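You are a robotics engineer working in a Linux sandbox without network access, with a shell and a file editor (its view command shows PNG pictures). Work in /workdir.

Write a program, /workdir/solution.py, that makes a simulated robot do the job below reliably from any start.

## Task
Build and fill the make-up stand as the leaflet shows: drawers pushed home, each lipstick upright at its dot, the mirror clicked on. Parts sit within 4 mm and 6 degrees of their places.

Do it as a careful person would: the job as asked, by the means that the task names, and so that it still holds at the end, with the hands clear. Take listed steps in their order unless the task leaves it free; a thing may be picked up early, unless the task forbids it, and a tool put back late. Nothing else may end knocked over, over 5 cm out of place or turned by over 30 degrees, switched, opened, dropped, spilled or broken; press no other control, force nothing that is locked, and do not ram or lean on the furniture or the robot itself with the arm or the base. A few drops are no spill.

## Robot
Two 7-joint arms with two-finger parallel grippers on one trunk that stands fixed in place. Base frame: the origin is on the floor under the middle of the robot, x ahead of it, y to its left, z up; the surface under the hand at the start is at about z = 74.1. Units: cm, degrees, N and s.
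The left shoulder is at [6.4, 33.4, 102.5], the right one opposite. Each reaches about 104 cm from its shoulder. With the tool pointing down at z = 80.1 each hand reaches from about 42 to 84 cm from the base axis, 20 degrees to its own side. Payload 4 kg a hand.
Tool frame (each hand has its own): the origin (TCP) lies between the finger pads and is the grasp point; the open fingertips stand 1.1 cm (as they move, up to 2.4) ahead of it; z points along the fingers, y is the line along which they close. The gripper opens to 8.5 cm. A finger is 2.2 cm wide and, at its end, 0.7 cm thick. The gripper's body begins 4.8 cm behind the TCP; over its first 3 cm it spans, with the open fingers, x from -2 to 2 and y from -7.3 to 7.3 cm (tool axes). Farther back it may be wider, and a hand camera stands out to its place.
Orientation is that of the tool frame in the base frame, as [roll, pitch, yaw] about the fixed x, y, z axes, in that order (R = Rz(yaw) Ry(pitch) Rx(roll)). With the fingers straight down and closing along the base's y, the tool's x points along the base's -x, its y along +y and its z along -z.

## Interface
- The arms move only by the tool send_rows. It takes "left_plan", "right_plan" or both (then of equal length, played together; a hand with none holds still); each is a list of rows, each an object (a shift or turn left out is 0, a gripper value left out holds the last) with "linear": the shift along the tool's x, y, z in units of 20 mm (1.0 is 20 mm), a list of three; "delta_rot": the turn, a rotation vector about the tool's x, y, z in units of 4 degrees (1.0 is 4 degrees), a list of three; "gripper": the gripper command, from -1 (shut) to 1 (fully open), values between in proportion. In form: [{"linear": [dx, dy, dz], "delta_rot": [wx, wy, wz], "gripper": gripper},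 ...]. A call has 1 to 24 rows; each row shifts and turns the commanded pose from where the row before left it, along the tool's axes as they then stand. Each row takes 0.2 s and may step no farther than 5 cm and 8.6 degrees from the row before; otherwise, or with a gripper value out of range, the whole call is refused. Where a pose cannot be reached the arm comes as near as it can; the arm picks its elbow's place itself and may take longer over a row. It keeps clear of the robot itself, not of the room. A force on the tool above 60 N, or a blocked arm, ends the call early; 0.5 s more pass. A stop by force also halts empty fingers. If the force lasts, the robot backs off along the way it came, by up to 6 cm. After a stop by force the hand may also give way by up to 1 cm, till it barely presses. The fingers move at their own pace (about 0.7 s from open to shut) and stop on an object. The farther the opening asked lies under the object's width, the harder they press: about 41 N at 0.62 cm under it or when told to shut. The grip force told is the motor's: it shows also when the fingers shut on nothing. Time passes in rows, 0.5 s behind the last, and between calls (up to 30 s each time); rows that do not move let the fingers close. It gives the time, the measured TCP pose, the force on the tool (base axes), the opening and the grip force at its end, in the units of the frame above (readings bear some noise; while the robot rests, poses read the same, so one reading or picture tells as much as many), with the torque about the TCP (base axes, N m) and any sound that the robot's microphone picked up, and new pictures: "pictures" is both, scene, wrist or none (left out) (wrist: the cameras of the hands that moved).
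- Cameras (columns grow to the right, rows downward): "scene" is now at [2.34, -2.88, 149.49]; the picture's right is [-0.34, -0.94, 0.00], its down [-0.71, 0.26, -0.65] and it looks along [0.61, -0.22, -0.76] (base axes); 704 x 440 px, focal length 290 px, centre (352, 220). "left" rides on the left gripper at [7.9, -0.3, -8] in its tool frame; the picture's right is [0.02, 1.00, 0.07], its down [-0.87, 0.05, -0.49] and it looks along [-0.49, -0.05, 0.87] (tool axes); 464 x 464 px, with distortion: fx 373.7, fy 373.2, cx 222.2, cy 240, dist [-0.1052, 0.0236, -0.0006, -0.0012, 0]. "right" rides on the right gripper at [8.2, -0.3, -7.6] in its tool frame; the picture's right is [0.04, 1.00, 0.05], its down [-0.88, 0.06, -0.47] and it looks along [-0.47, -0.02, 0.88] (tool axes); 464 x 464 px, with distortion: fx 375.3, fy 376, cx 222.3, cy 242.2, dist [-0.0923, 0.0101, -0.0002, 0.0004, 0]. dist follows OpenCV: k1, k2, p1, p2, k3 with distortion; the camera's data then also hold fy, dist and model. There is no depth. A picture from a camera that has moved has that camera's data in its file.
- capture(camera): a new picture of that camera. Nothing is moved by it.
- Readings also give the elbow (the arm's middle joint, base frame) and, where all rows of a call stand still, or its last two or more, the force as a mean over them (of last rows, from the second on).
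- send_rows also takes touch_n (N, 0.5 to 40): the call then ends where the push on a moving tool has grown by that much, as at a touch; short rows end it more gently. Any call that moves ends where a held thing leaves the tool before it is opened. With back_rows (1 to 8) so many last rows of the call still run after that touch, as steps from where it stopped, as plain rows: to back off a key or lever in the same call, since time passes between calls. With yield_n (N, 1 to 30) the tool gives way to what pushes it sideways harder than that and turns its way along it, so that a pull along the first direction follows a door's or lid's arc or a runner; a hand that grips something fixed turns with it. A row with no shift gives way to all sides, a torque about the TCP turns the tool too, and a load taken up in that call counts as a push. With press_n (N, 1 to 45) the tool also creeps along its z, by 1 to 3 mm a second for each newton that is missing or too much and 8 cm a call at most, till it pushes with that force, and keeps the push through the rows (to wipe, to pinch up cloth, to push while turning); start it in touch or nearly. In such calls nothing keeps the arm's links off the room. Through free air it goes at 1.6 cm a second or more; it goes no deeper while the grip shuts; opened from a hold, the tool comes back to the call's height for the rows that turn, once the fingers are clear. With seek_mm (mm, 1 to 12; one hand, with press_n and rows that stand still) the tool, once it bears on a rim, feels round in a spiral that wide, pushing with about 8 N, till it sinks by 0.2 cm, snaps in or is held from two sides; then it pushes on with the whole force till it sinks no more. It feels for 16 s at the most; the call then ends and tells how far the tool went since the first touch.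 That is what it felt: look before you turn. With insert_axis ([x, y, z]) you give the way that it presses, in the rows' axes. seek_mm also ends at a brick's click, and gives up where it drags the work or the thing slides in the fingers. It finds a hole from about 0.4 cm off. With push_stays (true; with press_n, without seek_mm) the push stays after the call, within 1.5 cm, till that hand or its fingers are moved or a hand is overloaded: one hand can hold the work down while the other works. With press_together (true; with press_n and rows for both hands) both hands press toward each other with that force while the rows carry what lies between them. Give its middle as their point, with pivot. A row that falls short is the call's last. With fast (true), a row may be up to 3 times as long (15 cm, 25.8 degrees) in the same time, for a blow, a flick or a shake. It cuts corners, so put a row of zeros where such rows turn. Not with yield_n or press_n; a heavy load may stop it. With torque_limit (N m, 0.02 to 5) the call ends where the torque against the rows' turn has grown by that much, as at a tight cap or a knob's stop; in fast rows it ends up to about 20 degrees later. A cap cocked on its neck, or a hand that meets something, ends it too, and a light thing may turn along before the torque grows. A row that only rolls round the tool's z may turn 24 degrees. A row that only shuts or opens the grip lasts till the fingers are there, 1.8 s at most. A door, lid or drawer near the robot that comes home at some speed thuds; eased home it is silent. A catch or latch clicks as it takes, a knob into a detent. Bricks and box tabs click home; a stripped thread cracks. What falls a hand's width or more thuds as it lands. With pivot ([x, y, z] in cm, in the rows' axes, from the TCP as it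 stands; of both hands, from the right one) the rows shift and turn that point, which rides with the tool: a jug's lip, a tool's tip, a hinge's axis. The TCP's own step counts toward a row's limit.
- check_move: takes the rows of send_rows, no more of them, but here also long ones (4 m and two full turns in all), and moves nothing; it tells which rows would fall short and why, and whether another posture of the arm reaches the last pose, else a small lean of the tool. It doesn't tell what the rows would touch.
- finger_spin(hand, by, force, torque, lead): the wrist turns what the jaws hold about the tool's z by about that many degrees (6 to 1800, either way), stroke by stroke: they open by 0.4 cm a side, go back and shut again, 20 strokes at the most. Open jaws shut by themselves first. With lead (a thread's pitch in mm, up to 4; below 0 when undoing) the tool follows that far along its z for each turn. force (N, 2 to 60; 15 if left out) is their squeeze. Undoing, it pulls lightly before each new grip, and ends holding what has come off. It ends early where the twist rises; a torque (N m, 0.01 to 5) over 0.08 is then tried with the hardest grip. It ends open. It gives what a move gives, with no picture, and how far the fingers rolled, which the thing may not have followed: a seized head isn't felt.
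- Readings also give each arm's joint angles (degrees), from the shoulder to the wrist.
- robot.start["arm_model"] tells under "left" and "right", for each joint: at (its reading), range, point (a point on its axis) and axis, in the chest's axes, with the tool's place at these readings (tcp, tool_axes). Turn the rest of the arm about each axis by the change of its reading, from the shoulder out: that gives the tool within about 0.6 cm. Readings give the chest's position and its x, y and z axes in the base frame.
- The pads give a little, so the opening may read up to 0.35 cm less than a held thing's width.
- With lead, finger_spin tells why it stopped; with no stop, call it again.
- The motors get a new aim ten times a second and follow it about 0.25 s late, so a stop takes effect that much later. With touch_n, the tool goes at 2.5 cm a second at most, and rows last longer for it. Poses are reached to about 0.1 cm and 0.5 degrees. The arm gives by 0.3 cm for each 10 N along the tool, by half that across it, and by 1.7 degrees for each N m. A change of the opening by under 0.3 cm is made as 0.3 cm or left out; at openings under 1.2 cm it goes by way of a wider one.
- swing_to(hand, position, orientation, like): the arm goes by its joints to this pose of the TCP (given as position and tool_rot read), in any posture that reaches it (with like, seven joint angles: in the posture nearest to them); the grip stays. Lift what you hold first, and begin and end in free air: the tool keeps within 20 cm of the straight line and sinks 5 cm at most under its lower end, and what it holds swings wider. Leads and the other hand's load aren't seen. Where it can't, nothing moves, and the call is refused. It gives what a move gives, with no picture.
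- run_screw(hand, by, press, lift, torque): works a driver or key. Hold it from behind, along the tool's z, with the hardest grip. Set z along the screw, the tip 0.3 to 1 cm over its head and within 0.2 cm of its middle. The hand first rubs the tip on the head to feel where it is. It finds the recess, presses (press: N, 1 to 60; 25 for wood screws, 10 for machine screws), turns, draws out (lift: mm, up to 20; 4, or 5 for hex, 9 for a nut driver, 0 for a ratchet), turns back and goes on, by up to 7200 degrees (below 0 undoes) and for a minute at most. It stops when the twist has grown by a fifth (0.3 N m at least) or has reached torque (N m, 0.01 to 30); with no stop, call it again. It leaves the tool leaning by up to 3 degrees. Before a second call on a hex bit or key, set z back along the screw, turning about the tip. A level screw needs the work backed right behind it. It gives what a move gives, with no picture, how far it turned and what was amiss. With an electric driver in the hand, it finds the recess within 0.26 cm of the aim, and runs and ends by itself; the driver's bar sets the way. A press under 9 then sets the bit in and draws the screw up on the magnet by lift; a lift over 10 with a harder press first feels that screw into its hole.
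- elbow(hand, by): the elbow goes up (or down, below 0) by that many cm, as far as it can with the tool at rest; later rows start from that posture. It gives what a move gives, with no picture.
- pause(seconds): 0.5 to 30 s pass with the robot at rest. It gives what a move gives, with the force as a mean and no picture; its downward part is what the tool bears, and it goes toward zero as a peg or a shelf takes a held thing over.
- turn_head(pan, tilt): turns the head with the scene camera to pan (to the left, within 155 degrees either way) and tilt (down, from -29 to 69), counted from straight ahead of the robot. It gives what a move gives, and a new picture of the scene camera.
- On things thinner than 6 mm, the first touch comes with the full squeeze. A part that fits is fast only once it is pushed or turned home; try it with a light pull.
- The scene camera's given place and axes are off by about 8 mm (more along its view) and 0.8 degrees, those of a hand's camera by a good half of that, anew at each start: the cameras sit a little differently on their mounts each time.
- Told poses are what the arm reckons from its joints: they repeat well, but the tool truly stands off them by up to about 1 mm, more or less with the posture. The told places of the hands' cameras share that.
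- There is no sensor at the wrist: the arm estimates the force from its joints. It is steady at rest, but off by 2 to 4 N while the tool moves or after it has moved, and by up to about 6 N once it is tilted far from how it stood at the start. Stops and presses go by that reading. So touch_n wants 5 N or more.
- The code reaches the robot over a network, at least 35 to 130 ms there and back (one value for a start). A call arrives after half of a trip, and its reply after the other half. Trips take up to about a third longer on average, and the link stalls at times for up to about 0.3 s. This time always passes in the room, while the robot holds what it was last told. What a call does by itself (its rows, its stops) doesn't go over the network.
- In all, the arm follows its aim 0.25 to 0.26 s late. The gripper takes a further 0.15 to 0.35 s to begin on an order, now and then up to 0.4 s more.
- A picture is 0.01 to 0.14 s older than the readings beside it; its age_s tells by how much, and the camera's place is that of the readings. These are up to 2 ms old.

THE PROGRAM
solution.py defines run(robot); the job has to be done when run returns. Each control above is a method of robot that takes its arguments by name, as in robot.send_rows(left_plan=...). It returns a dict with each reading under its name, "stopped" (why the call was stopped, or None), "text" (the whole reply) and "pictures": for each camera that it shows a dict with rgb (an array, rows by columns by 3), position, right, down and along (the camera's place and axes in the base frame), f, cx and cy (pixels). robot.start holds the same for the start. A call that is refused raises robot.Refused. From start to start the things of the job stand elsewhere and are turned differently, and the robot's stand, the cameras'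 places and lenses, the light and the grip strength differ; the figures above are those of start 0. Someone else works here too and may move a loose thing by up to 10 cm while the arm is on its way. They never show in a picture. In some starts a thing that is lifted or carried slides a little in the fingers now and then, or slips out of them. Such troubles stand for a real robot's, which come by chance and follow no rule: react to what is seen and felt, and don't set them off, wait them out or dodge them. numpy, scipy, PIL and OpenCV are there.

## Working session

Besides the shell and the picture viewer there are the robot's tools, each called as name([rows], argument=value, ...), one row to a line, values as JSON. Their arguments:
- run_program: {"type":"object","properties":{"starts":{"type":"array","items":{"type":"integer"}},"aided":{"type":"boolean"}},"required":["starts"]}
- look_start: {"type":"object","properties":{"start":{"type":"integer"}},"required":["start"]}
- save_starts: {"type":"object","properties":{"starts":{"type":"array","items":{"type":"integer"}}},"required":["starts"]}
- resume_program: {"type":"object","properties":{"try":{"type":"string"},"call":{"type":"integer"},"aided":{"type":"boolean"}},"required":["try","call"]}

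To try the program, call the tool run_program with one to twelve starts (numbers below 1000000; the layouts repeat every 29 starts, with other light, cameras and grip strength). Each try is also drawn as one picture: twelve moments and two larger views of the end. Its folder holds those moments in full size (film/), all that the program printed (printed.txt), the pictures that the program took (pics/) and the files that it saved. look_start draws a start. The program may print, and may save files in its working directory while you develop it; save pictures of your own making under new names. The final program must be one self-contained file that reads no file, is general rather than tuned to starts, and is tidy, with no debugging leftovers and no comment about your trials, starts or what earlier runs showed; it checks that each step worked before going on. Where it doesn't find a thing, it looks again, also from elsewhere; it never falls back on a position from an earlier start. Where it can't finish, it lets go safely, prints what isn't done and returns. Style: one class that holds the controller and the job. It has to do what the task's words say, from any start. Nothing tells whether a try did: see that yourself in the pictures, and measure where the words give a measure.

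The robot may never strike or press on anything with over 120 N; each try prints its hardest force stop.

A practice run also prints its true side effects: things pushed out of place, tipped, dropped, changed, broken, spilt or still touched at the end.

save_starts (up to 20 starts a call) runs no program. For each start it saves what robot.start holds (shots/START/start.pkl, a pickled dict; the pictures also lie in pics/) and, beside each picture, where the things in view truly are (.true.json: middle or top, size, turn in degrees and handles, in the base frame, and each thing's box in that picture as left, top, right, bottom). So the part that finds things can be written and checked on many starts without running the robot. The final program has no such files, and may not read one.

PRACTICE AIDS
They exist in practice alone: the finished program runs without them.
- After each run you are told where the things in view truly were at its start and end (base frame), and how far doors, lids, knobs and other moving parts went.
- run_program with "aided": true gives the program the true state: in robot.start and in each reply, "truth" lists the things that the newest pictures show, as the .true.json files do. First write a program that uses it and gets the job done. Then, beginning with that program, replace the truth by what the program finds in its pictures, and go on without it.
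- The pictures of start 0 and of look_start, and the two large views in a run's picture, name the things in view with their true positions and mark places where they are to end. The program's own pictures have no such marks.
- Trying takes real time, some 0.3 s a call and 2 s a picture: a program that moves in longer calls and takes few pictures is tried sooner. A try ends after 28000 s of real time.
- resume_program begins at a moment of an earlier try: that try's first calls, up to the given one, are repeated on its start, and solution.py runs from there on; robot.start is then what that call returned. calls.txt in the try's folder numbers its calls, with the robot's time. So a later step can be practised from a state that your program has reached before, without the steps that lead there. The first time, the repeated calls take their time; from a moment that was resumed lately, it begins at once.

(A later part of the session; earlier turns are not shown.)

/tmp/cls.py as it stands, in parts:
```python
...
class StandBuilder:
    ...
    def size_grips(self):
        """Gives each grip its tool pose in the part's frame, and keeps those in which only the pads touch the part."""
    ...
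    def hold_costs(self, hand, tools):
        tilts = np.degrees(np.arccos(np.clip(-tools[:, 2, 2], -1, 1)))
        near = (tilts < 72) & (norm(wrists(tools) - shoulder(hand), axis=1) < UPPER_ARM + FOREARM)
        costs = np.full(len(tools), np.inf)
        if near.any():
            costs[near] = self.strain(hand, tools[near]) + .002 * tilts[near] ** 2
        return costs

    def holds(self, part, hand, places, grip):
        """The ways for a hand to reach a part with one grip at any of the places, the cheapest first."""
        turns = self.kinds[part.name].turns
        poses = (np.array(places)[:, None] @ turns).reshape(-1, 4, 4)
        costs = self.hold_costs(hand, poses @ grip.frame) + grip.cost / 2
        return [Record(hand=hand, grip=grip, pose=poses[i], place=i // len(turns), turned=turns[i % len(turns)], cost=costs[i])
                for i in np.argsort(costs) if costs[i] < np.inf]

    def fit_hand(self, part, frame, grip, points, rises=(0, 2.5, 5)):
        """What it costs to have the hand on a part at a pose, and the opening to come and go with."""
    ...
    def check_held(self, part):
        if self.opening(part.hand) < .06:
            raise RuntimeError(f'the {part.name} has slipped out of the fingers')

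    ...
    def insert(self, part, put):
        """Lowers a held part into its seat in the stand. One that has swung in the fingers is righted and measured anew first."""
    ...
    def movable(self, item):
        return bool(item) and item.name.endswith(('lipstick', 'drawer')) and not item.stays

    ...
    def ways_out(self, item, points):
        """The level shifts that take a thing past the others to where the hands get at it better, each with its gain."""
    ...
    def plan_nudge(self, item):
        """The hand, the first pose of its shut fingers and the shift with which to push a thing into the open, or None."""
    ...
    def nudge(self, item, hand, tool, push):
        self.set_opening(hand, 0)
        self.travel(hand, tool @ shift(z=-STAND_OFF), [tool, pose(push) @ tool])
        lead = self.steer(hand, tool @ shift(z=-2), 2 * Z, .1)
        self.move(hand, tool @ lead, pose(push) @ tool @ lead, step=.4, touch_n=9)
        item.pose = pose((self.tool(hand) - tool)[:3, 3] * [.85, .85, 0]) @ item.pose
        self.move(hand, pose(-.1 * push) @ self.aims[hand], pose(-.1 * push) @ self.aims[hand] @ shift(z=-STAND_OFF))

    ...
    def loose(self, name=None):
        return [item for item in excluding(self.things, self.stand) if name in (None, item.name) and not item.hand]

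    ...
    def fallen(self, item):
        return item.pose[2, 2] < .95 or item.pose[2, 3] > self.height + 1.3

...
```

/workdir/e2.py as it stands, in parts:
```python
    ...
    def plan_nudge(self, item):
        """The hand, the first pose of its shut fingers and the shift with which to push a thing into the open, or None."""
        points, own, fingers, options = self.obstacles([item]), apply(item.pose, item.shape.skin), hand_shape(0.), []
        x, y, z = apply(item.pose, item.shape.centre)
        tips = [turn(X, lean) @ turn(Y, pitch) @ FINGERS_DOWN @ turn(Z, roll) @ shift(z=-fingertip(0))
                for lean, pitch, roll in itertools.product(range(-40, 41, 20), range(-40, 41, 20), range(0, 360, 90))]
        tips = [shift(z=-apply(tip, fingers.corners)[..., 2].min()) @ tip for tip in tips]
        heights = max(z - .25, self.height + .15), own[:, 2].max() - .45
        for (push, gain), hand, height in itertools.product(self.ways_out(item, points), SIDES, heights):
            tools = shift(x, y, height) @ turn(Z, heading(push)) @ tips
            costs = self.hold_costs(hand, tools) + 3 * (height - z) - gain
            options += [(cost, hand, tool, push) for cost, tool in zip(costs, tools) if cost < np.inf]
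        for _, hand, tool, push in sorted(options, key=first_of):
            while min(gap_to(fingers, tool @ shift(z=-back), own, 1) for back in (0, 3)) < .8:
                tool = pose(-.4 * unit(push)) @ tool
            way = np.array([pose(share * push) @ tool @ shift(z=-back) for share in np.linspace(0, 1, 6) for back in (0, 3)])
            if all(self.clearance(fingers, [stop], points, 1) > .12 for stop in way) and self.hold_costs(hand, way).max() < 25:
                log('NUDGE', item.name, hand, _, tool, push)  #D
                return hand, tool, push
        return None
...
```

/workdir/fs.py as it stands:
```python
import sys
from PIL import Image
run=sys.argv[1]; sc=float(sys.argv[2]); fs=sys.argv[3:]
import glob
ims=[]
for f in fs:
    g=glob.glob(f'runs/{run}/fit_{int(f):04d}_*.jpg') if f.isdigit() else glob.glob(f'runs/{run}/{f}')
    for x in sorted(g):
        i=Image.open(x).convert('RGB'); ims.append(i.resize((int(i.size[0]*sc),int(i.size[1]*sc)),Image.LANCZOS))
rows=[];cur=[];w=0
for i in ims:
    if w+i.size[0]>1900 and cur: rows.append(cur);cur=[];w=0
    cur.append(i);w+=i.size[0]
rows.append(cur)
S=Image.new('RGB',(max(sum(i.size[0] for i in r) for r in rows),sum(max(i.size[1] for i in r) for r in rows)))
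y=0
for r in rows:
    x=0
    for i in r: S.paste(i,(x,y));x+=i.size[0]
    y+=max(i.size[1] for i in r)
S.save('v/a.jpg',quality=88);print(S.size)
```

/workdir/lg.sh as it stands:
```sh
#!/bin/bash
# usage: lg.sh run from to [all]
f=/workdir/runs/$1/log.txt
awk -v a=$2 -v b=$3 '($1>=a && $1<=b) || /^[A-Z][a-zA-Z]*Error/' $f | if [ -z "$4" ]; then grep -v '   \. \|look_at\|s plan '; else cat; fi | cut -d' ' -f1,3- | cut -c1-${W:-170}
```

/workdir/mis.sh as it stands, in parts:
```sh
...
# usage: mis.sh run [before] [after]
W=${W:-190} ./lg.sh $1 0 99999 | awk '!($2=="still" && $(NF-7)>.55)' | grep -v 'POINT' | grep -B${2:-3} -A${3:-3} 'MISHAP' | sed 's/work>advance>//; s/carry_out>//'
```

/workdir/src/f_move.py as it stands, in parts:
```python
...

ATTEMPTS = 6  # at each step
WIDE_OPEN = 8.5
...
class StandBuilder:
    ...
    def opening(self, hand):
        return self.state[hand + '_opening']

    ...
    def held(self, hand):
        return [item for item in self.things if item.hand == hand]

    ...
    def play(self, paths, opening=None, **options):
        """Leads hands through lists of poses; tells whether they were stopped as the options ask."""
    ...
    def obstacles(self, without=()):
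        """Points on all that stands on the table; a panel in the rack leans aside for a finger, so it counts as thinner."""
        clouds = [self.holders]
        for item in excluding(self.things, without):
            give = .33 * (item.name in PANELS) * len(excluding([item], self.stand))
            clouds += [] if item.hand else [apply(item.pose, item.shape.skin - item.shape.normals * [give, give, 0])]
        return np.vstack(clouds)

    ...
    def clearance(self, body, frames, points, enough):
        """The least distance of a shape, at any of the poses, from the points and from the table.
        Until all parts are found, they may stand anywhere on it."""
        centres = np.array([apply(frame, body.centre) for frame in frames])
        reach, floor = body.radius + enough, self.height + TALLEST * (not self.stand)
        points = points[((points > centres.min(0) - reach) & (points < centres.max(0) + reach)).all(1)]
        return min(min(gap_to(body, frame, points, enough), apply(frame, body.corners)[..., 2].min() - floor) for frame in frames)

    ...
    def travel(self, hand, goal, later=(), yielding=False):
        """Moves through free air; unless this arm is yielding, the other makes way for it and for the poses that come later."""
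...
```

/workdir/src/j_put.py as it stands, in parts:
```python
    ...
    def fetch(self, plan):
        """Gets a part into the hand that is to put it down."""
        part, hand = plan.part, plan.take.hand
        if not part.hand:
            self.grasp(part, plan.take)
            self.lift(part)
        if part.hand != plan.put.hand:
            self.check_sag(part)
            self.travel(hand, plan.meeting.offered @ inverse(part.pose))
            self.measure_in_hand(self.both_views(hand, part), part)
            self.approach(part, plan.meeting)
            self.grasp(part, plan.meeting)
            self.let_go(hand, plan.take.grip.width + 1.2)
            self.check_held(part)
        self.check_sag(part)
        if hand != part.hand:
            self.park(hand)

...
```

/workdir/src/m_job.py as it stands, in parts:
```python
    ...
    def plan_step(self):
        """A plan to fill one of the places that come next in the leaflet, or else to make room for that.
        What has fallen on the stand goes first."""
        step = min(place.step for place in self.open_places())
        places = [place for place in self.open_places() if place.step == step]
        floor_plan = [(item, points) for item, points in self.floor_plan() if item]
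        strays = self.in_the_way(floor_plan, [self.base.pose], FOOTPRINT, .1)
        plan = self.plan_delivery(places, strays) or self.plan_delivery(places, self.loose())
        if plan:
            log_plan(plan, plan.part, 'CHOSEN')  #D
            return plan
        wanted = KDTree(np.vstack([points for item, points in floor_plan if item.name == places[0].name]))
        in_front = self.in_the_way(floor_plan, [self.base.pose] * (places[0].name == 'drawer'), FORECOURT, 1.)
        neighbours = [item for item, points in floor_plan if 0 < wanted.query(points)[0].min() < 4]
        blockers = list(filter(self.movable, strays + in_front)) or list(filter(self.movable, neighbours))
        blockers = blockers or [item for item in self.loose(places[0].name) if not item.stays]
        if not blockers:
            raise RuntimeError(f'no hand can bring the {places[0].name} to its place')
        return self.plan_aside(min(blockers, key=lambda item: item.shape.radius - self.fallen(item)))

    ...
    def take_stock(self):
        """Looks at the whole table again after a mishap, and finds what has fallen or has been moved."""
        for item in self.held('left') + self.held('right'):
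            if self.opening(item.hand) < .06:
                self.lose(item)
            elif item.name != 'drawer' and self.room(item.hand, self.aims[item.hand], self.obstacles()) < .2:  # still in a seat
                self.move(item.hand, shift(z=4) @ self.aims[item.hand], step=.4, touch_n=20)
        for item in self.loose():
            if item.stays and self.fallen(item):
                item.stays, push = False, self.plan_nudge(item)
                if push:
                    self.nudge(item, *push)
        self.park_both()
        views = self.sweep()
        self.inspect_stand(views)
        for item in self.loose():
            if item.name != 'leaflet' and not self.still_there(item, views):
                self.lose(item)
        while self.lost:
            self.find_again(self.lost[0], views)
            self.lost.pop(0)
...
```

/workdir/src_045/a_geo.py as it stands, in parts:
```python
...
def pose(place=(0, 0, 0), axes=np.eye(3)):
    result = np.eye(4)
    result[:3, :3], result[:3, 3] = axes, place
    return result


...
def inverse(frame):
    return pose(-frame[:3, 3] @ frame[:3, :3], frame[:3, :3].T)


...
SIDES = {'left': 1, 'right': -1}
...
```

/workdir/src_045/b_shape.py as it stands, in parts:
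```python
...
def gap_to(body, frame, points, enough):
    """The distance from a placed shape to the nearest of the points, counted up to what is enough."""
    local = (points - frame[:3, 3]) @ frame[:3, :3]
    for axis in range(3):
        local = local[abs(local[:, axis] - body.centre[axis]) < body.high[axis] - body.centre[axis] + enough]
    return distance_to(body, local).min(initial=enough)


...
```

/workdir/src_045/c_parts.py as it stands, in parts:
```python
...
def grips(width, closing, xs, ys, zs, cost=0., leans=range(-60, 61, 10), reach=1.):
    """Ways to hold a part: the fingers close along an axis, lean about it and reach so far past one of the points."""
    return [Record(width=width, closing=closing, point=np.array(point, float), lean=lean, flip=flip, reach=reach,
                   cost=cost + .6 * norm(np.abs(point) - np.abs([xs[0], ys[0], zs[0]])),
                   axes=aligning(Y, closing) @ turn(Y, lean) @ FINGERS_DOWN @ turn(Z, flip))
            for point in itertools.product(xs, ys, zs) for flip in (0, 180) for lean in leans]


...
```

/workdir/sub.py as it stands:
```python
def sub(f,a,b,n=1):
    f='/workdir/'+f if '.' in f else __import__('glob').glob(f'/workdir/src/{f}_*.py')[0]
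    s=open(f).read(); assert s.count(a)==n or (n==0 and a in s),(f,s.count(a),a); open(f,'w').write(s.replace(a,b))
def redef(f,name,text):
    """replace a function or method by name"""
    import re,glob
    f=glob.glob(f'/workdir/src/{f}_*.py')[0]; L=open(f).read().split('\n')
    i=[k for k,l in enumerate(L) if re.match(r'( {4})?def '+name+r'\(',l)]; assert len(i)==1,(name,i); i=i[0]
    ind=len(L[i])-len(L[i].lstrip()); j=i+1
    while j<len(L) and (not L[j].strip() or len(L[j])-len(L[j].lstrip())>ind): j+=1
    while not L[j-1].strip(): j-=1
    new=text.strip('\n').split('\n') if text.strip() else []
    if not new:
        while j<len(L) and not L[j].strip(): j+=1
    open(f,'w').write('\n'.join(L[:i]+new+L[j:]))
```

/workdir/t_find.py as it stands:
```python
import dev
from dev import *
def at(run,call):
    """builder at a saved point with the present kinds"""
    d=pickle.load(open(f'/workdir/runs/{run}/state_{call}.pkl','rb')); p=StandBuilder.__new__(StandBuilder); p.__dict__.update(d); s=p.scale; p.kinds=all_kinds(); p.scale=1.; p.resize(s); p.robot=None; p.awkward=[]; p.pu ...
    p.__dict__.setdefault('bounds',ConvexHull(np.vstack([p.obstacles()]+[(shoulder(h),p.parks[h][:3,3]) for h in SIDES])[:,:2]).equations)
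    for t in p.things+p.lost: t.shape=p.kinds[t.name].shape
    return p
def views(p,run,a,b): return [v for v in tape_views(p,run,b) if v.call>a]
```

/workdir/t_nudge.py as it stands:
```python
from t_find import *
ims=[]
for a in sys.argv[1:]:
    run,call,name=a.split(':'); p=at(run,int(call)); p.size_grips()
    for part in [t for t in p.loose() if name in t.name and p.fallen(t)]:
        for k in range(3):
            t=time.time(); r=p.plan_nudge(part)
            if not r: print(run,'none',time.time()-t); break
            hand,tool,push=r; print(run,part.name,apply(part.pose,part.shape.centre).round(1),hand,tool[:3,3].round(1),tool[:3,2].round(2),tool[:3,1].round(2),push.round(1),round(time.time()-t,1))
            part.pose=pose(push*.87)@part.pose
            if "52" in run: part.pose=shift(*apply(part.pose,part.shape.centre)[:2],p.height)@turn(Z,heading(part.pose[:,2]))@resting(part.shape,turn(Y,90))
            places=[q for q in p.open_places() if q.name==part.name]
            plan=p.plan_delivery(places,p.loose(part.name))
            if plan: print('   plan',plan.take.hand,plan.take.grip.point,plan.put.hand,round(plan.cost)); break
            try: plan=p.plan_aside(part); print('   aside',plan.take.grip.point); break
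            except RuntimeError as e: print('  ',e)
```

```bash
cd /workdir && W=175 ./lg.sh 046_start59 351 700 all | awk '!($2=="still" && $(NF-7)>.55)' | grep -v 'POINT\|look_at\| plan \|open 8.5' | sed 's/work>advance>//; s/carry_out>//' | head -110
```

```text
351 MISHAP resumed first
356    . r 11 [61.08 -6.21 108.52] err [-0.1 -0.11 0.29] 0.18 F [-0.1 1.6 0.4] open 2.96  
357    . r 11 [56.71 -32.69 108.57] err [-0.09 -0.09 0.18] 0.33 F [1 2.7 -0.6] open 2.96  
358    . r 10 [43.93 -47.89 108.17] err [-0.07 -0.17 0.17] 0.14 F [1.9 2.8 -0.1] open 2.96  
359    . r 7 [65.93 -52.1 112.35] err [-0.07 -0.1 0.19] 0.34 F [1 1.4 0.4] open 8.47  
362    . r 5 [65.92 -34.21 112.33] err [-0.08 -0.21 0.17] 0.23 F [1.2 1.6 2.7] open 8.47  
365    . r 6 [65.89 -12.15 112.47] err [-0.11 -0.15 0.31] 0.14 F [0.8 0.7 -1.2] open 8.47  
368    . r 4 [50.94 -12.09 112.35] err [-0.06 -0.09 0.19] 0.16 F [1.6 -0.5 0.9] open 8.47  
371    . r 6 [50.91 -34.13 112.38] err [-0.09 -0.13 0.22] 0.38 F [1.7 3.1 -0.8] open 8.47  
374    . r 5 [50.96 -52.11 112.25] err [-0.04 -0.11 0.09] 0.26 F [1 1.5 1.2] open 8.47  
378    . r 7 [60 -30.17 111.67] err [0 -0.11 0.16] 0.10 F [0 0.6 -1.6] open 8.47  
379    . r 6 [60.8 -22.2 98.97] err [-0.07 -0.03 0.2] 0.14 F [-0.5 1.8 -1.1] open 8.47  
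391 measure base 0.79 [-0.01 0.02 -0.02 -0.04 -0.13 -0.09] [0.03 0 -0.01 0.04 0 0.05] [0 0.04 -0.02 -0.01 0 0.01] [0.02 -0.03 0.06 -0.03 0.03 0.02]
391 MISHAP no hand can put the upright aside work>adv>advance>plan_step>plan_aside
391 NUDGE upright left -9.03 [73.11 31.87 81.5 180 0 97.6] [-5.95 -0.79 0]
392    . l 2 [53.26 3.7 99.99] err [0.1 -0.01 0.04] 0.10 F [-2.1 -0.2 -1.5] open 0.00  
394    . l 8 [70.07 24.08 100.03] err [0.13 -0.03 -0.01] 0.19 F [-0.1 0.9 -0.7] open 0.00  
395    . l 6 [73.23 31.8 88.47] err [0.12 -0.07 -0.03] 0.22 F [-0.7 0.2 -1.2] open 0.00  
396    . l 9 [73.18 31.8 83.58] err [0.07 -0.07 0.08] 0.22 F [-0.9 -0.6 -0.3] open 0.00 {'touch_n': 20} 
397    . l 2 [73.15 31.92 83.5] err [0.09 0 0.06] 0.38 F [-1.1 0 -0.9] open 0.00 {'touch_n': 20} 
398    . l 21 [67.22 31.08 81.47] err [0.11 -0.05 0.03] 0.38 F [0.3 0.2 -0.4] open 0.00 {'touch_n': 9} 
399    . l 6 [67.76 31.2 88.48] err [0.06 -0.02 0.04] 0.38 F [0.4 -0.5 -1.1] open 0.00  
401    . l 11 [59.5 37.68 109.53] err [0.05 -0.18 0.08] 0.35 F [-0.4 -0.7 0.3] open 0.00  
402    . l 9 [44.07 43.82 108.09] err [0.07 -0.18 0.09] 0.22 F [-0.4 -1.1 -1.3] open 0.00  
404    . r 7 [55.67 -32.58 107.47] err [-0.02 -0.1 0.24] 0.13 F [0.5 2.4 0.2] open 8.47  
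405    . r 6 [43.95 -47.82 108.13] err [-0.05 -0.1 0.13] 0.17 F [1.6 0.4 -0.2] open 8.47  
406    . r 7 [65.94 -52.11 112.34] err [-0.06 -0.11 0.18] 0.32 F [1.4 1.3 -1] open 8.47  
409    . r 5 [65.96 -34.27 112.35] err [-0.04 -0.27 0.19] 0.24 F [0.5 0.9 1.6] open 8.47  
412    . r 6 [65.89 -12.19 112.42] err [-0.11 -0.19 0.26] 0.27 F [0.4 1.3 0.2] open 8.47  
415    . r 4 [50.91 -12.08 112.43] err [-0.09 -0.08 0.27] 0.34 F [0.7 -0.1 -0.2] open 8.47  
418    . r 6 [50.91 -34.1 112.35] err [-0.09 -0.1 0.19] 0.31 F [0.5 2 0.7] open 8.47  
421    . r 5 [51.04 -51.96 112.4] err [0.04 0.04 0.24] 0.36 F [-0.4 0.5 -0.2] open 8.47  
425    . r 7 [59.95 -30.11 111.79] err [-0.07 -0.07 0.28] 0.12 F [1.3 1.6 -1.5] open 8.47  
426    . r 6 [60.75 -22.26 98.94] err [-0.14 -0.11 0.21] 0.25 F [-0.6 2.6 -1.1] open 8.47  
438 measure base 0.79 [-0.01 0.01 0.01 -0.03 -0.09 -0.05] [0.03 0.02 0 0.01 -0.01 0.05] [-0.01 0.04 0 -0.01 -0.01 0] [0.02 -0.01 0.05 -0.02 0.02 0.04]
438 CHOSEN upright left [0 -4.6 6.2] -10 2.94 3.20 left [0 -4.6 6.2] -10 2.62 3.20 meet None cost 5.57
439    . l 2 [53.32 3.63 99.96] err [0.14 -0.1 0.05] 0.20 F [-1.7 -0.9 -1.3] open 3.20  
441    . l 7 [65.41 20.37 99.7] err [0.09 -0.06 0.08] 0.24 F [-1.4 -1.1 -0.9] open 3.20  
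442    . l 6 [67.83 28.06 88.97] err [0.14 -0.11 0.05] 0.21 F [-0.2 -0.3 -0.2] open 3.20  
443 measure upright 0.67 [0.03 0.01 0 0.08 0.24 -0.23]
444    . l 6 [68.29 28.43 86.21] err [0.11 -0.08 0.04] 0.17 F [-0.6 0.3 -0.8] open 3.20 {'touch_n': 20} 
445    . l 4 [69 28.79 82.13] err [0.08 -0.1 0.07] 0.16 F [-1 -0.3 0.1] open 3.20 {'touch_n': 9} 
446    . l 2 [69 28.79 82.15] err [0.08 -0.1 0.09] 0.09 F [-0.9 0.4 0.3] open 0.82  
448    . l 34 [69.05 28.8 86.42] err [0.13 -0.09 0.16] 0.23 F [-1.1 -0.2 -0.3] open 0.75 {'touch_n': 40} 
450    . r 11 [44.08 -47.65 108.11] err [0.08 0.07 0.11] 0.22 F [0.8 1.8 -0.1] open 8.47  
452    . l 8 [70.03 9.19 93.43] err [0.09 -0.12 0.11] 0.22 F [-0.6 1.5 0.1] open 0.75  
453    . l 7 [65.72 -5.94 87.94] err [0.09 -0.12 0.79] 0.23 F [0.6 -0.3 -0.6] open 0.00  stopped in row 6 (left hand): the held thing left the tool heard: thud
453 MISHAP stopped in row 6 (left hand): the held thing left the tool work>adv>advance>insert>poise>travel>cross>move>play
455    . l 10 [61.72 15.02 109.27] err [-0.05 -0.06 0.05] 0.20 F [0.2 -0.7 -1.8] open 0.00  
456    . l 9 [43.96 44.01 107.98] err [-0.04 0.01 -0.02] 0.24 F [-0.6 -2.1 0.1] open 0.00  
457    . r 7 [66.01 -51.88 112.29] err [0.01 0.12 0.13] 0.18 F [1.1 2.1 -0.2] open 8.47  
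460    . r 5 [66.02 -33.9 112.25] err [0.02 0.1 0.09] 0.51 F [0.8 -0.8 1] open 8.47  
463    . r 6 [66.09 -11.91 112.18] err [0.09 0.09 0.02] 0.58 F [0.9 0.1 0.2] open 8.47  
466    . r 4 [51.02 -11.91 112.19] err [0.02 0.09 0.03] 0.35 F [1.3 1.9 0.6] open 8.47  
469    . r 6 [51.02 -33.92 112.23] err [0.02 0.08 0.07] 0.29 F [1.2 0.9 -1.1] open 8.47  
472    . r 5 [51.09 -51.89 112.27] err [0.09 0.11 0.11] 0.19 F [0.4 1.8 0.5] open 8.47  
476    . r 7 [60.08 -29.95 111.57] err [0.07 0.09 0.06] 0.27 F [-1.1 0.3 -1.8] open 8.47  
477    . r 6 [60.92 -22.21 98.76] err [0.04 -0.06 0.03] 0.29 F [1 3 -0.5] open 8.47  
489 measure base 0.73 [-0.01 0.03 0.01 -0.01 -0.04 -0.06] [0.03 0 -0.01 0.03 -0.01 0.04] [-0.01 0.03 0.01 -0.01 -0.01 -0.01] [0.03 -0.03 0.04 -0.02 0.03 0.04]
489 still upright 0.20 374.62 [-0.07 -0.21 -0.13 0.05 -0.79 2.13]
497 measure upright 0.25 [-0.16 -0.01 0.07 1.57 -0.21 0.34] [0 -0.02 -0.01 0.03 0 -0.01]
505 measure upright 0.19 [-0.03 -0.01 -0.05 0.32 1.22 1] [0 -0.01 0 0.01 0.01 0.01] [0 -0.01 0 0.02 0 0]
505 likeliest upright 0.65 1 [69.17 -17.95 75.76]
505 REFOUND upright [69.17 -17.95 75.8 84.2 77.4 179.8]
515 likeliest upright 0.75 1 [58.35 32.43 76.54]
515 REFOUND upright [58.35 32.43 76.61 89.4 69.2 7]
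515 CHOSEN upright right [0 -4.2 3.7] 90 8.63 8.10 left [0 0 5.2] 10 4.01 3.20 meet [67.14 -2.41 91.07 9.4 -47.8 -81.4] cost 39.79
516    . r 2 [60.89 -22.16 98.75] err [0.01 -0.01 0.02] 0.38 F [0.2 2 -1.2] open 8.09  
518    . r 11 [66.69 -14.77 85.23] err [-0.04 -0.02 -0.08] 0.34 F [-0.2 0.4 -0.4] open 8.09  
518 ELBOW right [25 70 47 31 -44 101 2] [15 67 0 30 -3 96 -10]
520 measure upright 0.73 [0 0 0 -0.01 0.03 -0.12]
521    . r 6 [65.99 -14.75 82.5] err [-0.01 -0.06 -0.01] 0.22 F [0.8 1.5 1.6] open 8.09 {'touch_n': 20} 
522    . r 4 [65.07 -14.77 78.41] err [-0.05 -0.04 0.01] 0.22 F [1.2 1 0.9] open 8.09 {'touch_n': 9} 
523    . r 2 [65.07 -14.77 78.41] err [-0.05 -0.04 0.01] 0.22 F [1.3 1.1 0.9] open 6.19  
524    . r 9 [64.94 -14.83 77.75] err [-0.05 -0.1 -0.06] 0.22 F [0.6 0.6 -0.6] open 6.19 {'touch_n': 5} 
525    . r 2 [64.96 -14.83 77.79] err [-0.03 -0.1 -0.02] 0.22 F [0.4 0.4 -0.2] open 5.71  
526    . r 7 [64.94 -14.73 80.81] err [-0.05 0 0] 0.22 F [0.7 1.6 -1.8] open 5.71 {'touch_n': 40} 
528    . r 7 [62.23 -1.69 93.7] err [-0.06 0.04 -0.14] 0.41 F [0.3 2.2 -1.4] open 5.71  
533 measure upright 0.71 [-0.01 0 0 -0.01 0.04 0.02] [-0.01 0.03 -0.01 -0.02 -0.05 0.02]
534    . l 2 [61.57 10.85 105.82] err [0.02 0.03 0.09] 0.28 F [0.2 -1 -1.5] open 2.18  
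536    . l 7 [64.71 7.34 100.02] err [-0.02 -0.07 -0.04] 0.20 F [0.6 -1.3 -2.1] open 2.18  
537 measure upright 0.80 [0.06 0.07 -0.03 0.44 0.09 0.03]
538    . l 6 [65.06 5.18 98.26] err [0.03 -0.09 0.06] 0.40 F [-0.4 0.7 -1.8] open 2.18 {'touch_n': 20} 
539    . l 4 [65.58 2.14 95.41] err [0.07 -0.07 0.05] 0.37 F [-0.2 -0.1 -1.9] open 2.18 {'touch_n': 9} 
540    . l 2 [65.5 2.16 95.42] err [-0.01 -0.05 0.06] 0.07 F [-1.1 0.1 -2.2] open 0.82  
541    . r 2 [62.24 -1.64 93.7] err [-0.05 0.09 -0.14] 0.42 F [0.7 0.9 -1.9] open 6.97  
542    . r 7 [62.97 -6.36 98.9] err [-0.03 0.02 -0.13] 0.41 F [-0.2 3.8 -3.7] open 6.97  
544    . r 8 [58.53 -26.97 107.28] err [-0.04 0.06 -0.07] 0.12 F [0.3 1.9 -0.8] open 6.97  
545    . r 7 [43.97 -47.71 108] err [-0.03 0.01 0] 0.22 F [0 2.3 -1] open 6.97  
547    . l 11 [60.66 -2.44 92.93] err [0.04 -0.01 0.04] 0.30 F [0 -1.3 -1.7] open 0.75  
548    . l 11 [59.8 -3.81 92.61] err [-0.2 0.67 -0.56] 26.93 F [-0.4 -0.8 -1.2] open 0.00  stopped in row 7 (left hand): the held thing left the tool heard: thud
548 MISHAP stopped in row 7 (left hand): the held thing left the tool work>adv>advance>insert>poise>travel>cross>move>play
550    . l 12 [59.73 20.22 109.29] err [-0.09 0.04 -0.02] 0.36 F [-0.6 -0.6 -0.4] open 0.00  
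551    . l 10 [43.91 43.94 107.97] err [-0.09 -0.06 -0.03] 0.30 F [-0.1 -0.5 -0.4] open 0.00  
584 measure base 0.76 [0 0.01 0 -0.09 -0.04 -0.04] [0.01 0.02 0 0.01 -0.02 0.04] [0.02 0.04 0 0.02 0 -0.02] [0.02 -0.01 0.02 -0.03 0.04 0.03]
590 measure upright 0.17 [0.16 0 -0.07 0.41 2.31 0.41] [-0.02 0.01 0 -0.02 -0.03 -0.01] [-0.01 0 0 0.01 -0.01 0]
590 likeliest upright 0.45 42 [52.52 -4.33 76.14]
590 likeliest upright 0.65 1 [59.23 -7.04 75.9]
590 REFOUND upright [59.23 -7.04 75.9 4.7 89.8 161.8]
590 CHOSEN upright left [0 4.2 3.7] -90 21.27 8.10 right [0 0 5.2] -10 1.67 3.20 meet [54.77 0.88 89.38 12.9 18.2 -74.3] cost 50.86
591    . l 2 [42.77 -8.78 89.84] err [0 -0.03 -0.02] 0.21 F [-0.8 -0.2 -0.6] open 8.13  
596    . l 12 [50.24 -5.29 87.86] err [0.06 -0.03 -0.05] 0.18 F [-0.9 0.1 0.1] open 8.13  
597    . l 10 [54.36 -9.5 84.63] err [0.05 -0.07 -0.02] 0.22 F [-0.3 -0.2 -1.2] open 8.13  
598 measure upright 0.68 [0 0 0 -0.01 -0.04 -0.19]
599    . l 6 [54.18 -9.39 81.73] err [0 0 -0.07] 0.12 F [0 -0.3 -1.2] open 8.13 {'touch_n': 20} 
600    . l 4 [54.21 -9.36 77.54] err [0.03 -0.01 -0.06] 0.12 F [0.4 -0.3 -0.4] open 8.13 {'touch_n': 9} 
601    . l 2 [54.21 -9.36 77.55] err [0.03 -0.01 -0.05] 0.12 F [0.4 -0.3 -0.4] open 6.26  
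602    . l 9 [54.43 -9.44 77.31] err [0.25 -0.09 0.31] 0.61 F [0.7 0.1 3.3] open 6.29 {'touch_n': 5} 
603    . l 2 [54.43 -9.45 77.51] err [0.25 -0.1 0.51] 0.91 F [-0.3 1.9 7.5] open 5.71  
604    . l 7 [54.2 -9.42 79.98] err [0.02 -0.07 -0.02] 0.28 F [0.3 -0.4 -1.5] open 4.22 {'touch_n': 40} stopped in row 7 (left hand): the held thing left the tool
```

```bash
cd /workdir && W=175 ./lg.sh 046_start59 604 700 | awk '!($2=="still" && $(NF-7)>.55)' | grep -v 'POINT' | sed 's/work>advance>//; s/carry_out>//' | head -30; for r in 037_start17 039_start34 041_start47 038_start44 029_start1 038_start53; do echo $r picks $(grep -c CHOSEN runs/$r/log.txt) swung $(grep -c SWUNG runs/$r/log.txt) $(tail -2 runs/$r/printed.txt | head -1); done; python fs.py 046_start59 .5 598 $(ls runs/046_start59/fit_06* | sed 's/.*fit_0//;s/_.*//' | sort -u | tail -2)
```

```text
604 MISHAP stopped in row 7 (left hand): the held thing left the tool work>adv>advance>fetch>lift>play
633 ELBOW right [46 33 76 114 -74 79 -96] [-6 17 0 112 -52 47 -114]
635 measure base 0.77 [0.04 0 0.01 0.08 0.07 0.06] [-0.02 0.01 0 -0.03 0 0.03] [-0.02 0.01 0 -0.03 0 0.03] [-0.03 0.04 0.04 0.02 -0.1 0.02]
644 measure upright 0.23 [-0.12 0 0.02 -0.22 0.15 -0.29] [0 0.01 0 0 0 0]
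644 measure upright 0.28 [0.07 -0.1 0.02 0.06 0.01 -0.09] [0 -0.02 0 0.02 0.01 0]
649 measure upright 0.14 [-0.4 0.01 0.03 0.18 -0.83 -1.78]
649 MISHAP the upright is not where it was work>adv>advance>fetch>approach
037_start17 picks 21 swung 0 The stand is built and filled.
039_start34 picks 21 swung 0 The stand is built and filled.
041_start47 picks 21 swung 1 The stand is built and filled.
038_start44 picks 23 swung 0 The stand is built and filled.
029_start1 picks 21 swung 0 The stand is built and filled.
038_start53 picks 24 swung 0 Not done: mirror.
(1856, 464)
```

View /workdir/v/a.jpg

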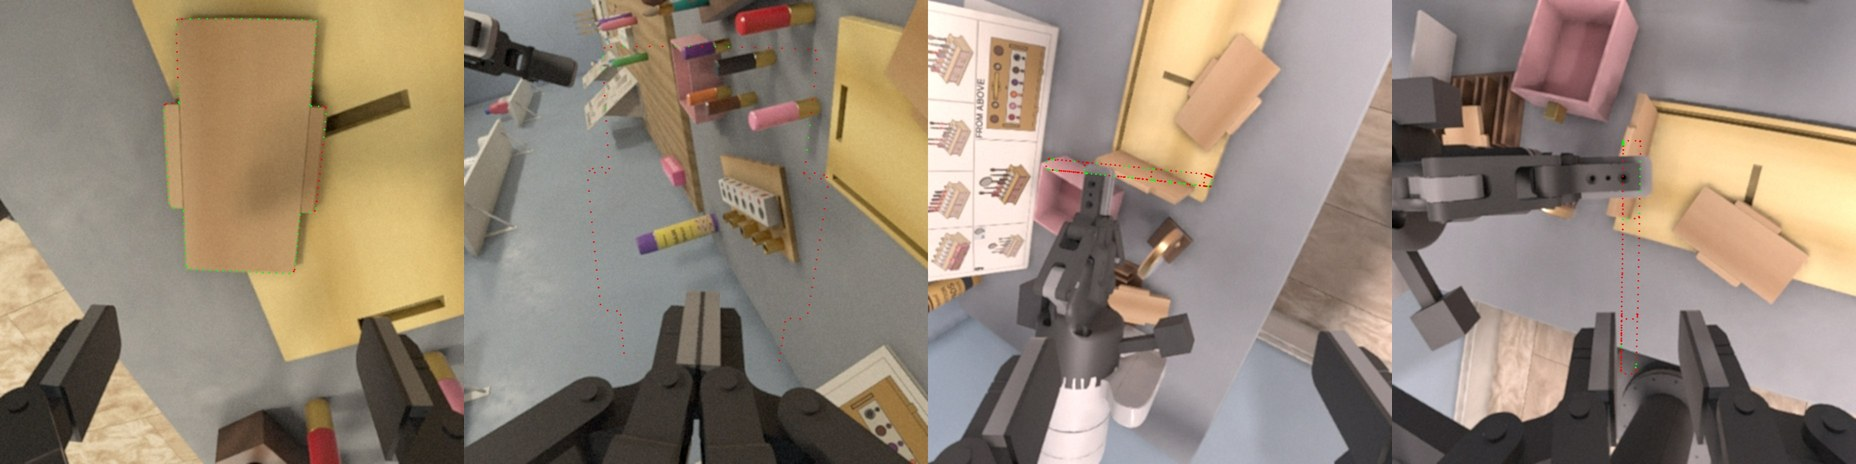

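```bash
cd /workdir && cat > e4.py <<'E'
import sys; sys.path.insert(0,'/workdir')
from sub import *
sub('m','''        for item in self.held('left') + self.held('right'):
            if self.opening(item.hand) < .06:
''','''        for item in self.held('left') + self.held('right'):
            self.play({item.hand: [self.aims[item.hand]] * 5}, 0)
            if self.opening(item.hand) < .06:
''')
sub('j','''            self.travel(hand, plan.meeting.offered @ inverse(part.pose))
''','''            self.travel(hand, plan.meeting.offered @ inverse(part.pose))
            self.check_held(part)
''')
sub('f','ATTEMPTS = 6','ATTEMPTS = 7')
E
python e4.py; python build.py recover; cat resume.txt drops.txt
```

```text
2522 lines
/workdir/runs/045_start59/state_351.pkl
/workdir/runs/045_start62/state_864.pkl
/workdir/runs/045_start54/state_717.pkl
/workdir/runs/045_start61/state_719.pkl
/workdir/runs/045_start58/state_187.pkl
/workdir/runs/045_start52/state_234.pkl
{}
```

resume_program(try="045_start62", call=864)

```text
start 62: the program ran to its end; ended at 1902 s after 347 calls; force stops 0; side effects: none; picture: runs/048_start62/film.png
truly, at the start (base frame, cm): make-up stand base middle [73.0, -6.4, 73.9], turned 172.0 degrees; upright panel middle [63.2, 40.1, 77.2], turned 101.0 degrees; upright panel middle [63.9, 36.2, 77.2], turned 101.0 degrees; upright panel middle [64.7, 32.4, 77.2], turned 101.0 degrees; white back panel middle [62.4, 43.9, 76.9], turned -169.0 degrees; pink drawer middle [48.3, 10.4, 75.9], turned -168.0 degrees; pink drawer middle [62.1, 17.3, 75.9], turned 167.0 degrees; top deck middle [75.7, -40.4, 75.1], turned -55.0 degrees; ruby lipstick middle [62.0, -17.3, 76.8], turned -80.0 degrees; rose lipstick middle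 [58.5, -27.6, 76.8], turned -75.0 degrees; coral lipstick middle [44.0, -37.4, 76.8], turned -60.0 degrees; plum lipstick middle [77.4, -19.0, 76.8], turned -104.0 degrees; cocoa lipstick middle [59.1, -41.4, 76.8], turned -115.0 degrees; onyx lipstick middle [51.4, -32.1, 76.8], turned -53.0 degrees; black powder brush middle [48.8, -8.0, 80.2], turned 79.0 degrees; teal shadow brush middle [47.7, -12.2, 79.4], turned -125.0 degrees
truly, at the end (base frame, cm): make-up stand base middle [55.3, 5.4, 73.9], turned 143.0 degrees; upright panel middle [46.1, 12.2, 77.5], turned -36.0 degrees; upright panel middle [55.3, 5.3, 77.5], turned -37.0 degrees; white back panel middle [51.4, 0.2, 77.0], turned 143.0 degrees; top deck middle [55.1, 5.0, 82.1], turned 143.0 degrees; ruby lipstick middle [62.3, 0.0, 85.1], turned -75.0 degrees; rose lipstick middle [59.5, 2.1, 85.1], turned -51.0 degrees; coral lipstick middle [56.7, 4.2, 85.1], turned 35.0 degrees; plum lipstick middle [53.9, 6.3, 85.1], turned -53.0 degrees; cocoa lipstick middle [51.0, 8.5, 85.1], turned -19.0 degrees; onyx lipstick middle [48.2, 10.6, 85.1], turned -16.0 degrees; black powder brush middle [44.5, 7.1, 87.7], turned 101.0 degrees; teal shadow brush middle [47.9, 4.6, 86.9], turned -131.0 degrees; teal shadow brush middle [56.6, -2.0, 86.9], turned 89.0 degrees; black powder brush middle [60.1, -4.6, 87.7], turned -104.0 degrees; gold mirror stem middle [52.3, 1.2, 85.2], turned 143.0 degrees
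Mishap: resumed.
Mishap: no hand can put the mirror aside.
Mishap: no hand can put the mirror aside.
Mishap: no hand can put the mirror aside.
Mishap: stopped in row 7 (left hand): the held thing left the tool.
The stand is built and filled.
calls 1211 real 400
```

resume_program(try="045_start52", call=234)

```text
start 52: the program ran to its end; ended at 1007 s after 395 calls; force stops 0; side effects: none; picture: runs/049_start52/film.png
truly, at the start (base frame, cm): make-up stand base middle [70.6, -3.5, 74.0], turned 88.0 degrees; upright panel middle [75.2, 38.7, 77.1], turned 84.0 degrees; upright panel middle [74.8, 35.0, 77.1], turned 84.0 degrees; upright panel middle [74.4, 31.3, 77.1], turned 84.0 degrees; white back panel middle [74.9, 41.0, 76.7], turned 174.0 degrees; pink drawer middle [57.8, 17.4, 75.9], turned -106.0 degrees; pink drawer middle [78.8, 17.6, 75.9], turned -102.0 degrees; top deck middle [82.9, -34.1, 75.0], turned -82.0 degrees; ruby lipstick middle [66.8, -30.1, 76.7], turned -83.0 degrees; rose lipstick middle [57.2, -14.2, 76.7], turned 103.0 degrees; coral lipstick middle [70.1, -34.6, 76.7], turned 67.0 degrees; plum lipstick middle [53.9, -19.5, 76.7], turned -173.0 degrees; cocoa lipstick middle [61.2, -43.6, 76.7], turned -30.0 degrees; onyx lipstick middle [63.7, -57.9, 76.7], turned -138.0 degrees; black powder brush middle [53.9, -24.0, 79.9], turned -60.0 degrees; teal shadow brush middle [53.9, -28.2, 79.2], turned 35.0 degrees
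truly, at the end (base frame, cm): make-up stand base middle [61.8, -3.7, 74.0], turned -167.0 degrees; upright panel middle [85.4, 26.1, 76.3], turned 78.0 degrees; upright panel middle [51.2, -6.2, 77.3], turned -166.0 degrees; upright panel middle [61.9, -3.8, 77.3], turned -167.0 degrees; white back panel middle [74.8, 41.3, 76.7], turned 177.0 degrees; pink drawer middle [57.8, 17.4, 75.9], turned -106.0 degrees; pink drawer middle [78.8, 17.5, 75.9], turned -103.0 degrees; top deck middle [82.9, -34.1, 75.0], turned -82.0 degrees; ruby lipstick middle [66.8, -30.1, 76.7], turned -83.0 degrees; rose lipstick middle [57.2, -14.2, 76.7], turned 103.0 degrees; coral lipstick middle [70.1, -34.6, 76.7], turned 67.0 degrees; plum lipstick middle [53.9, -19.5, 76.7], turned -173.0 degrees; cocoa lipstick middle [61.2, -43.6, 76.7], turned -30.0 degrees; onyx lipstick middle [63.7, -57.9, 76.7], turned -138.0 degrees; black powder brush middle [53.9, -24.0, 79.9], turned -60.0 degrees; teal shadow brush middle [53.9, -28.2, 79.2], turned 35.0 degrees
Mishap: resumed.
Mishap: no hand can put the upright aside.
Mishap: no hand can put the upright aside.
Mishap: no hand can put the upright aside.
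Mishap: no hand can put the upright aside.
Mishap: no hand can put the upright aside.
Mishap: no hand can put the upright aside.
Not done: upright, 16 more.
calls 629 real 448
```

```bash
cd /workdir; W=175 ./lg.sh 048_start62 864 1300 | awk '!($2=="still" && $(NF-7)>.55)' | grep -v 'POINT\|measure deck\|ELBOW' | sed 's/work>adv>advance>//; s/carry_out>//' | cut -c1-150| head -50; echo; W=175 ./lg.sh 049_start52 234 700 | grep 'NUDGE\|MISHAP\|REFOUND\|ASIDE' | cut -c1-120
```

```text
864 MISHAP resumed first
864 NUDGE mirror left -6.04 [61.23 11.93 77.28 160 20 20.5] [-2.1 5.62 0]
907 still mirror 0.08 622.54 [-0.08 -0.03 -0.27 0.16 -0.54 0.19]
914 measure mirror 0.07 [0.08 -0.02 0.21 0.13 -0.05 0.15] [0 0 0 0 0.01 0]
924 likeliest mirror 0.59 1 [54.05 17.35 74.1]
924 REFOUND mirror [54.05 17.35 74.12 91.9 -1 80]
924 MISHAP no hand can put the mirror aside plan_step>plan_aside
924 NUDGE mirror left -5.99 [61.19 11.93 77.24 160 20 20] [-2.05 5.64 0]
967 still mirror 0.07 628.95 [-0.12 -0.05 -0.43 0.2 0.33 0.09]
974 measure mirror 0.07 [-0.34 0.01 0.24 -0.19 -2.14 0.1] [-0.02 -0.01 0 0.01 -0.03 0]
984 likeliest mirror 0.64 1 [54.01 17.36 74.15]
984 REFOUND mirror [54.01 17.36 74.15 92 -0.6 80.3]
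984 MISHAP no hand can put the mirror aside plan_step>plan_aside
984 NUDGE mirror left -5.63 [62.74 12.14 76.47 158.8 -18.7 -47.6] [-3.47 4.9 0]
1028 MISHAP no hand can put the mirror aside plan_step>plan_aside
1028 NUDGE mirror left -4.25 [49.46 21.89 76.14 180 0 80.7] [5.92 -0.97 0]
1073 CHOSEN mirror left [0 0 0.2] -75 18.25 4.10 right [0 0 6.7] 40 4.08 3.60 meet [49.83 -10.77 93.06 96.3 -59.4 -29.4] cost 52.71
1078 measure mirror 0.66 [0.01 -0.01 0 0.04 -0.04 -0.11]
1082 MISHAP stopped in row 7 (left hand): the held thing left the tool fetch>lift>play
1136 likeliest mirror 0.61 1 [56.59 20.76 74.22]
1136 REFOUND mirror [56.59 20.76 74.25 92.8 0.4 81]
1136 CHOSEN mirror left [0 0 0.2] -90 14.67 2.20 right [0 0 6.7] 0 1.57 3.60 meet [64 2.65 98.77 53.3 0 0] cost 40.27
1143 measure mirror 0.67 [0 -0.02 -0.01 0.09 0.08 0.02]
1155 measure mirror 0.61 [0 -0.01 0 -0.07 0 0.15] [0 0.02 0 -0.03 0 0.01]
1159 measure mirror 0.75 [0 0.01 0 0.05 -0.04 -0.14]
1176 measure mirror 0.77 [0.04 0 0.01 -0.02 0.06 -0.03] post 0.78 [-0.06 0.02 -0.01 0.39 -0.38 0.58] deck 0.76 [-0.11 -0.03 -0.01 -0.08 0.05 0.01] [-0
1180 short mirror 0.17
1186 press [-0.04 -0.08 -0.02 0.25 0.43 179.99] [-4.2, -2.3, 32.0] snap
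1191 measure mirror 0.76 [0.05 -0.15 -0.07 -0.11 -0.16 0.36] deck 0.78 [-0.02 -0.01 -0.03 0 0 -0.04] [-0.05 0.01 -0.03 0.02 0.02 -0.01]
1191 PLACED mirror [-0.01 0.07 -0.02 0.03 0.21 0.39]
1204 FINAL upri 0.11 1 upri 0.02 0 upri 0.06 0 back 0.06 0 deck 0.08 0 draw 0.16 1 draw 0.25 1 rose 0.07 1 onyx 0.02 0 ruby 0.09 1 plum 0.05 1 coco 0.

234 MISHAP resumed first
234 NUDGE upright left 4.87 [84.55 25.91 81.34 180 -20 3.3] [-0.34 5.99 0]
291 REFOUND upright [88.7 25.35 76.26 89.6 61.4 -102.3]
291 MISHAP no hand can put the upright aside work>adv>advance>plan_step>plan_aside
291 NUDGE upright left 5.30 [84.55 26.85 81.54 158.8 18.7 86] [-0.32 5.99 0]
363 REFOUND upright [88.67 25.38 76.3 87.9 62.2 -103.9]
363 MISHAP no hand can put the upright aside work>adv>advance>plan_step>plan_aside
363 NUDGE upright left 4.81 [84.53 26.26 81.52 180 -20 -11.6] [1.21 5.88 0]
425 REFOUND upright [88.72 25.36 76.26 88.5 61.3 -103.5]
425 MISHAP no hand can put the upright aside work>adv>advance>plan_step>plan_aside
425 NUDGE upright left 5.58 [84.57 26.03 81.53 180 -20 3.2] [-0.33 5.99 0]
494 REFOUND upright [88.66 25.39 76.27 87.2 62.5 -104.7]
494 MISHAP no hand can put the upright aside work>adv>advance>plan_step>plan_aside
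494 NUDGE upright left 5.00 [84.53 26.28 81.5 180 -20 -11.6] [1.2 5.88 0]
553 REFOUND upright [88.68 25.38 76.25 89.7 61.5 -102.1]
553 MISHAP no hand can put the upright aside work>adv>advance>plan_step>plan_aside
553 NUDGE upright left 5.34 [84.52 26.86 81.53 158.8 18.7 86.1] [-0.33 5.99 0]
625 REFOUND upright [88.68 25.38 76.23 87.1 62.3 -104.8]
625 MISHAP no hand can put the upright aside work>adv>advance>plan_step>plan_aside
```

```bash
cd /workdir && cat > e5.py <<'E'
import sys; sys.path.insert(0,'/workdir')
from sub import *
sub('k','''            if all(self.clearance(fingers, [stop], points, 1) > .12 for stop in way) and self.hold_costs(hand, way).max() < 25:
''','''            catches = gap_to(fingers, pose(.35 * push + .3 * Z) @ tool, own, 1) < -.05
            if catches and all(self.clearance(fingers, [stop], points, 1) > .12 for stop in way) and max(self.hold_costs(hand, way)) < 25:
''')
sub('m','''        neighbours = [item for item, points in floor_plan if 0 < wanted.query(points)[0].min() < 4]
        blockers = list(filter(self.movable, strays + in_front)) or list(filter(self.movable, neighbours))
        blockers = blockers or [item for item in self.loose(places[0].name) if not item.stays]
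''','''        gaps = [(item, wanted.query(points)[0].min()) for item, points in floor_plan if self.movable(item)]
        blockers = (list(filter(self.movable, strays + in_front)) or [item for item, gap in gaps if 0 < gap < 4]
                    or [item for item in self.loose(places[0].name) if not item.stays] or [item for item, gap in gaps if gap == 0])
''')
sub('m','''            if item.stays and self.fallen(item):
                item.stays, push = False, self.plan_nudge(item)
                if push:
                    self.nudge(item, *push)
''','''            push = item.stays and self.fallen(item) and self.plan_nudge(item)
            if push:
                item.stays = False
                self.nudge(item, *push)
''')
E
python e5.py; python t_nudge.py 045_start52:234:upright 045_start59:351:upright 045_start62:864:mirror 045_start54:717:plum | grep -v NUDGE; python - <<'E'
from t_find import *
p=at('045_start52',234); p.size_grips(); part=[t for t in p.loose('upright')][0]; pts=p.obstacles([part])
for push,g in p.ways_out(part,pts): print(push.round(1),round(g,1))
# which face grips would fit with more leans/points?
k=p.kinds['upright']; k.grips=grips(.8,X,[0],[-5.4,5.4,-4.6,4.6],[2,3.7,5.4],leans=range(-180,180,15)); 
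for n,kk in p.kinds.items():
    if n!='upright': kk.grips=[]
k.grips=[g for g in k.grips if not g.flip]; p.size_grips()
for hand in SIDES:
    for g in k.grips:
        for h in p.holds(part,hand,[part.pose],g):
            c,o=p.fit_hand(part,h.pose,g,pts)
            if c<np.inf: print(hand,g.point,g.lean,round(h.cost,1),round(c,1))
E
```

```text
045_start52 none 1.6363165378570557
045_start59 upright [65.2 30.8 79.3] left [73.1 31.9 81.5] [-0.  0. -1.] [ 0.13 -0.99 -0.  ] [-5.9 -0.8  0. ] 0.1
   plan left [ 0.  -4.6  5.2] left 4
045_start62 mirror [58.7 16.5 74. ] left [63.3 11.4 76.4] [-0.28 -0.2  -0.94] [ 0.58 -0.81 -0.  ] [-3.5  4.9  0. ] 4.3
   no hand can put the mirror aside
045_start62 mirror [55.7 20.8 74. ] left [49.  21.9 76.2] [-0. -0. -1.] [ 0.99 -0.17 -0.  ] [ 5.9 -1.   0. ] 0.3
   plan left [0.  0.  0.2] right 49
045_start54 none 1.380225658416748
[4.  4.5 0. ] -1.3
[2.7 5.4 0. ] 2.8
[1.2 5.9 0. ] 5.2
[-0.3  6.   0. ] 5.4
[-1.9  5.7  0. ] 4.3
```

```bash
cd /workdir && python - <<'E'
from sub import *
sub('k',"pose(.35 * push + .3 * Z) @ tool, own, 1) < -.05","pose(.35 * push + .2 * Z) @ tool, own, 1) < 0")
E
python t_nudge.py 045_start62:864:mirror 045_start54:717:plum | grep -v NUDGE; python build.py; cat drops.txt; df -h /workdir | tail -1; du -sh runs
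```

```text
045_start62 mirror [58.7 16.5 74. ] left [63.3 11.4 76.4] [-0.28 -0.2  -0.94] [ 0.58 -0.81 -0.  ] [-3.5  4.9  0. ] 4.9
   no hand can put the mirror aside
045_start62 mirror [55.7 20.8 74. ] left [49.  21.9 76.2] [-0. -0. -1.] [ 0.99 -0.17 -0.  ] [ 5.9 -1.   0. ] 0.3
   plan left [0.  0.  0.2] right 49
045_start54 none 1.5603749752044678
2490 lines
{}
/dev/vda        252G   20G   62G  25% /
18G	runs
```

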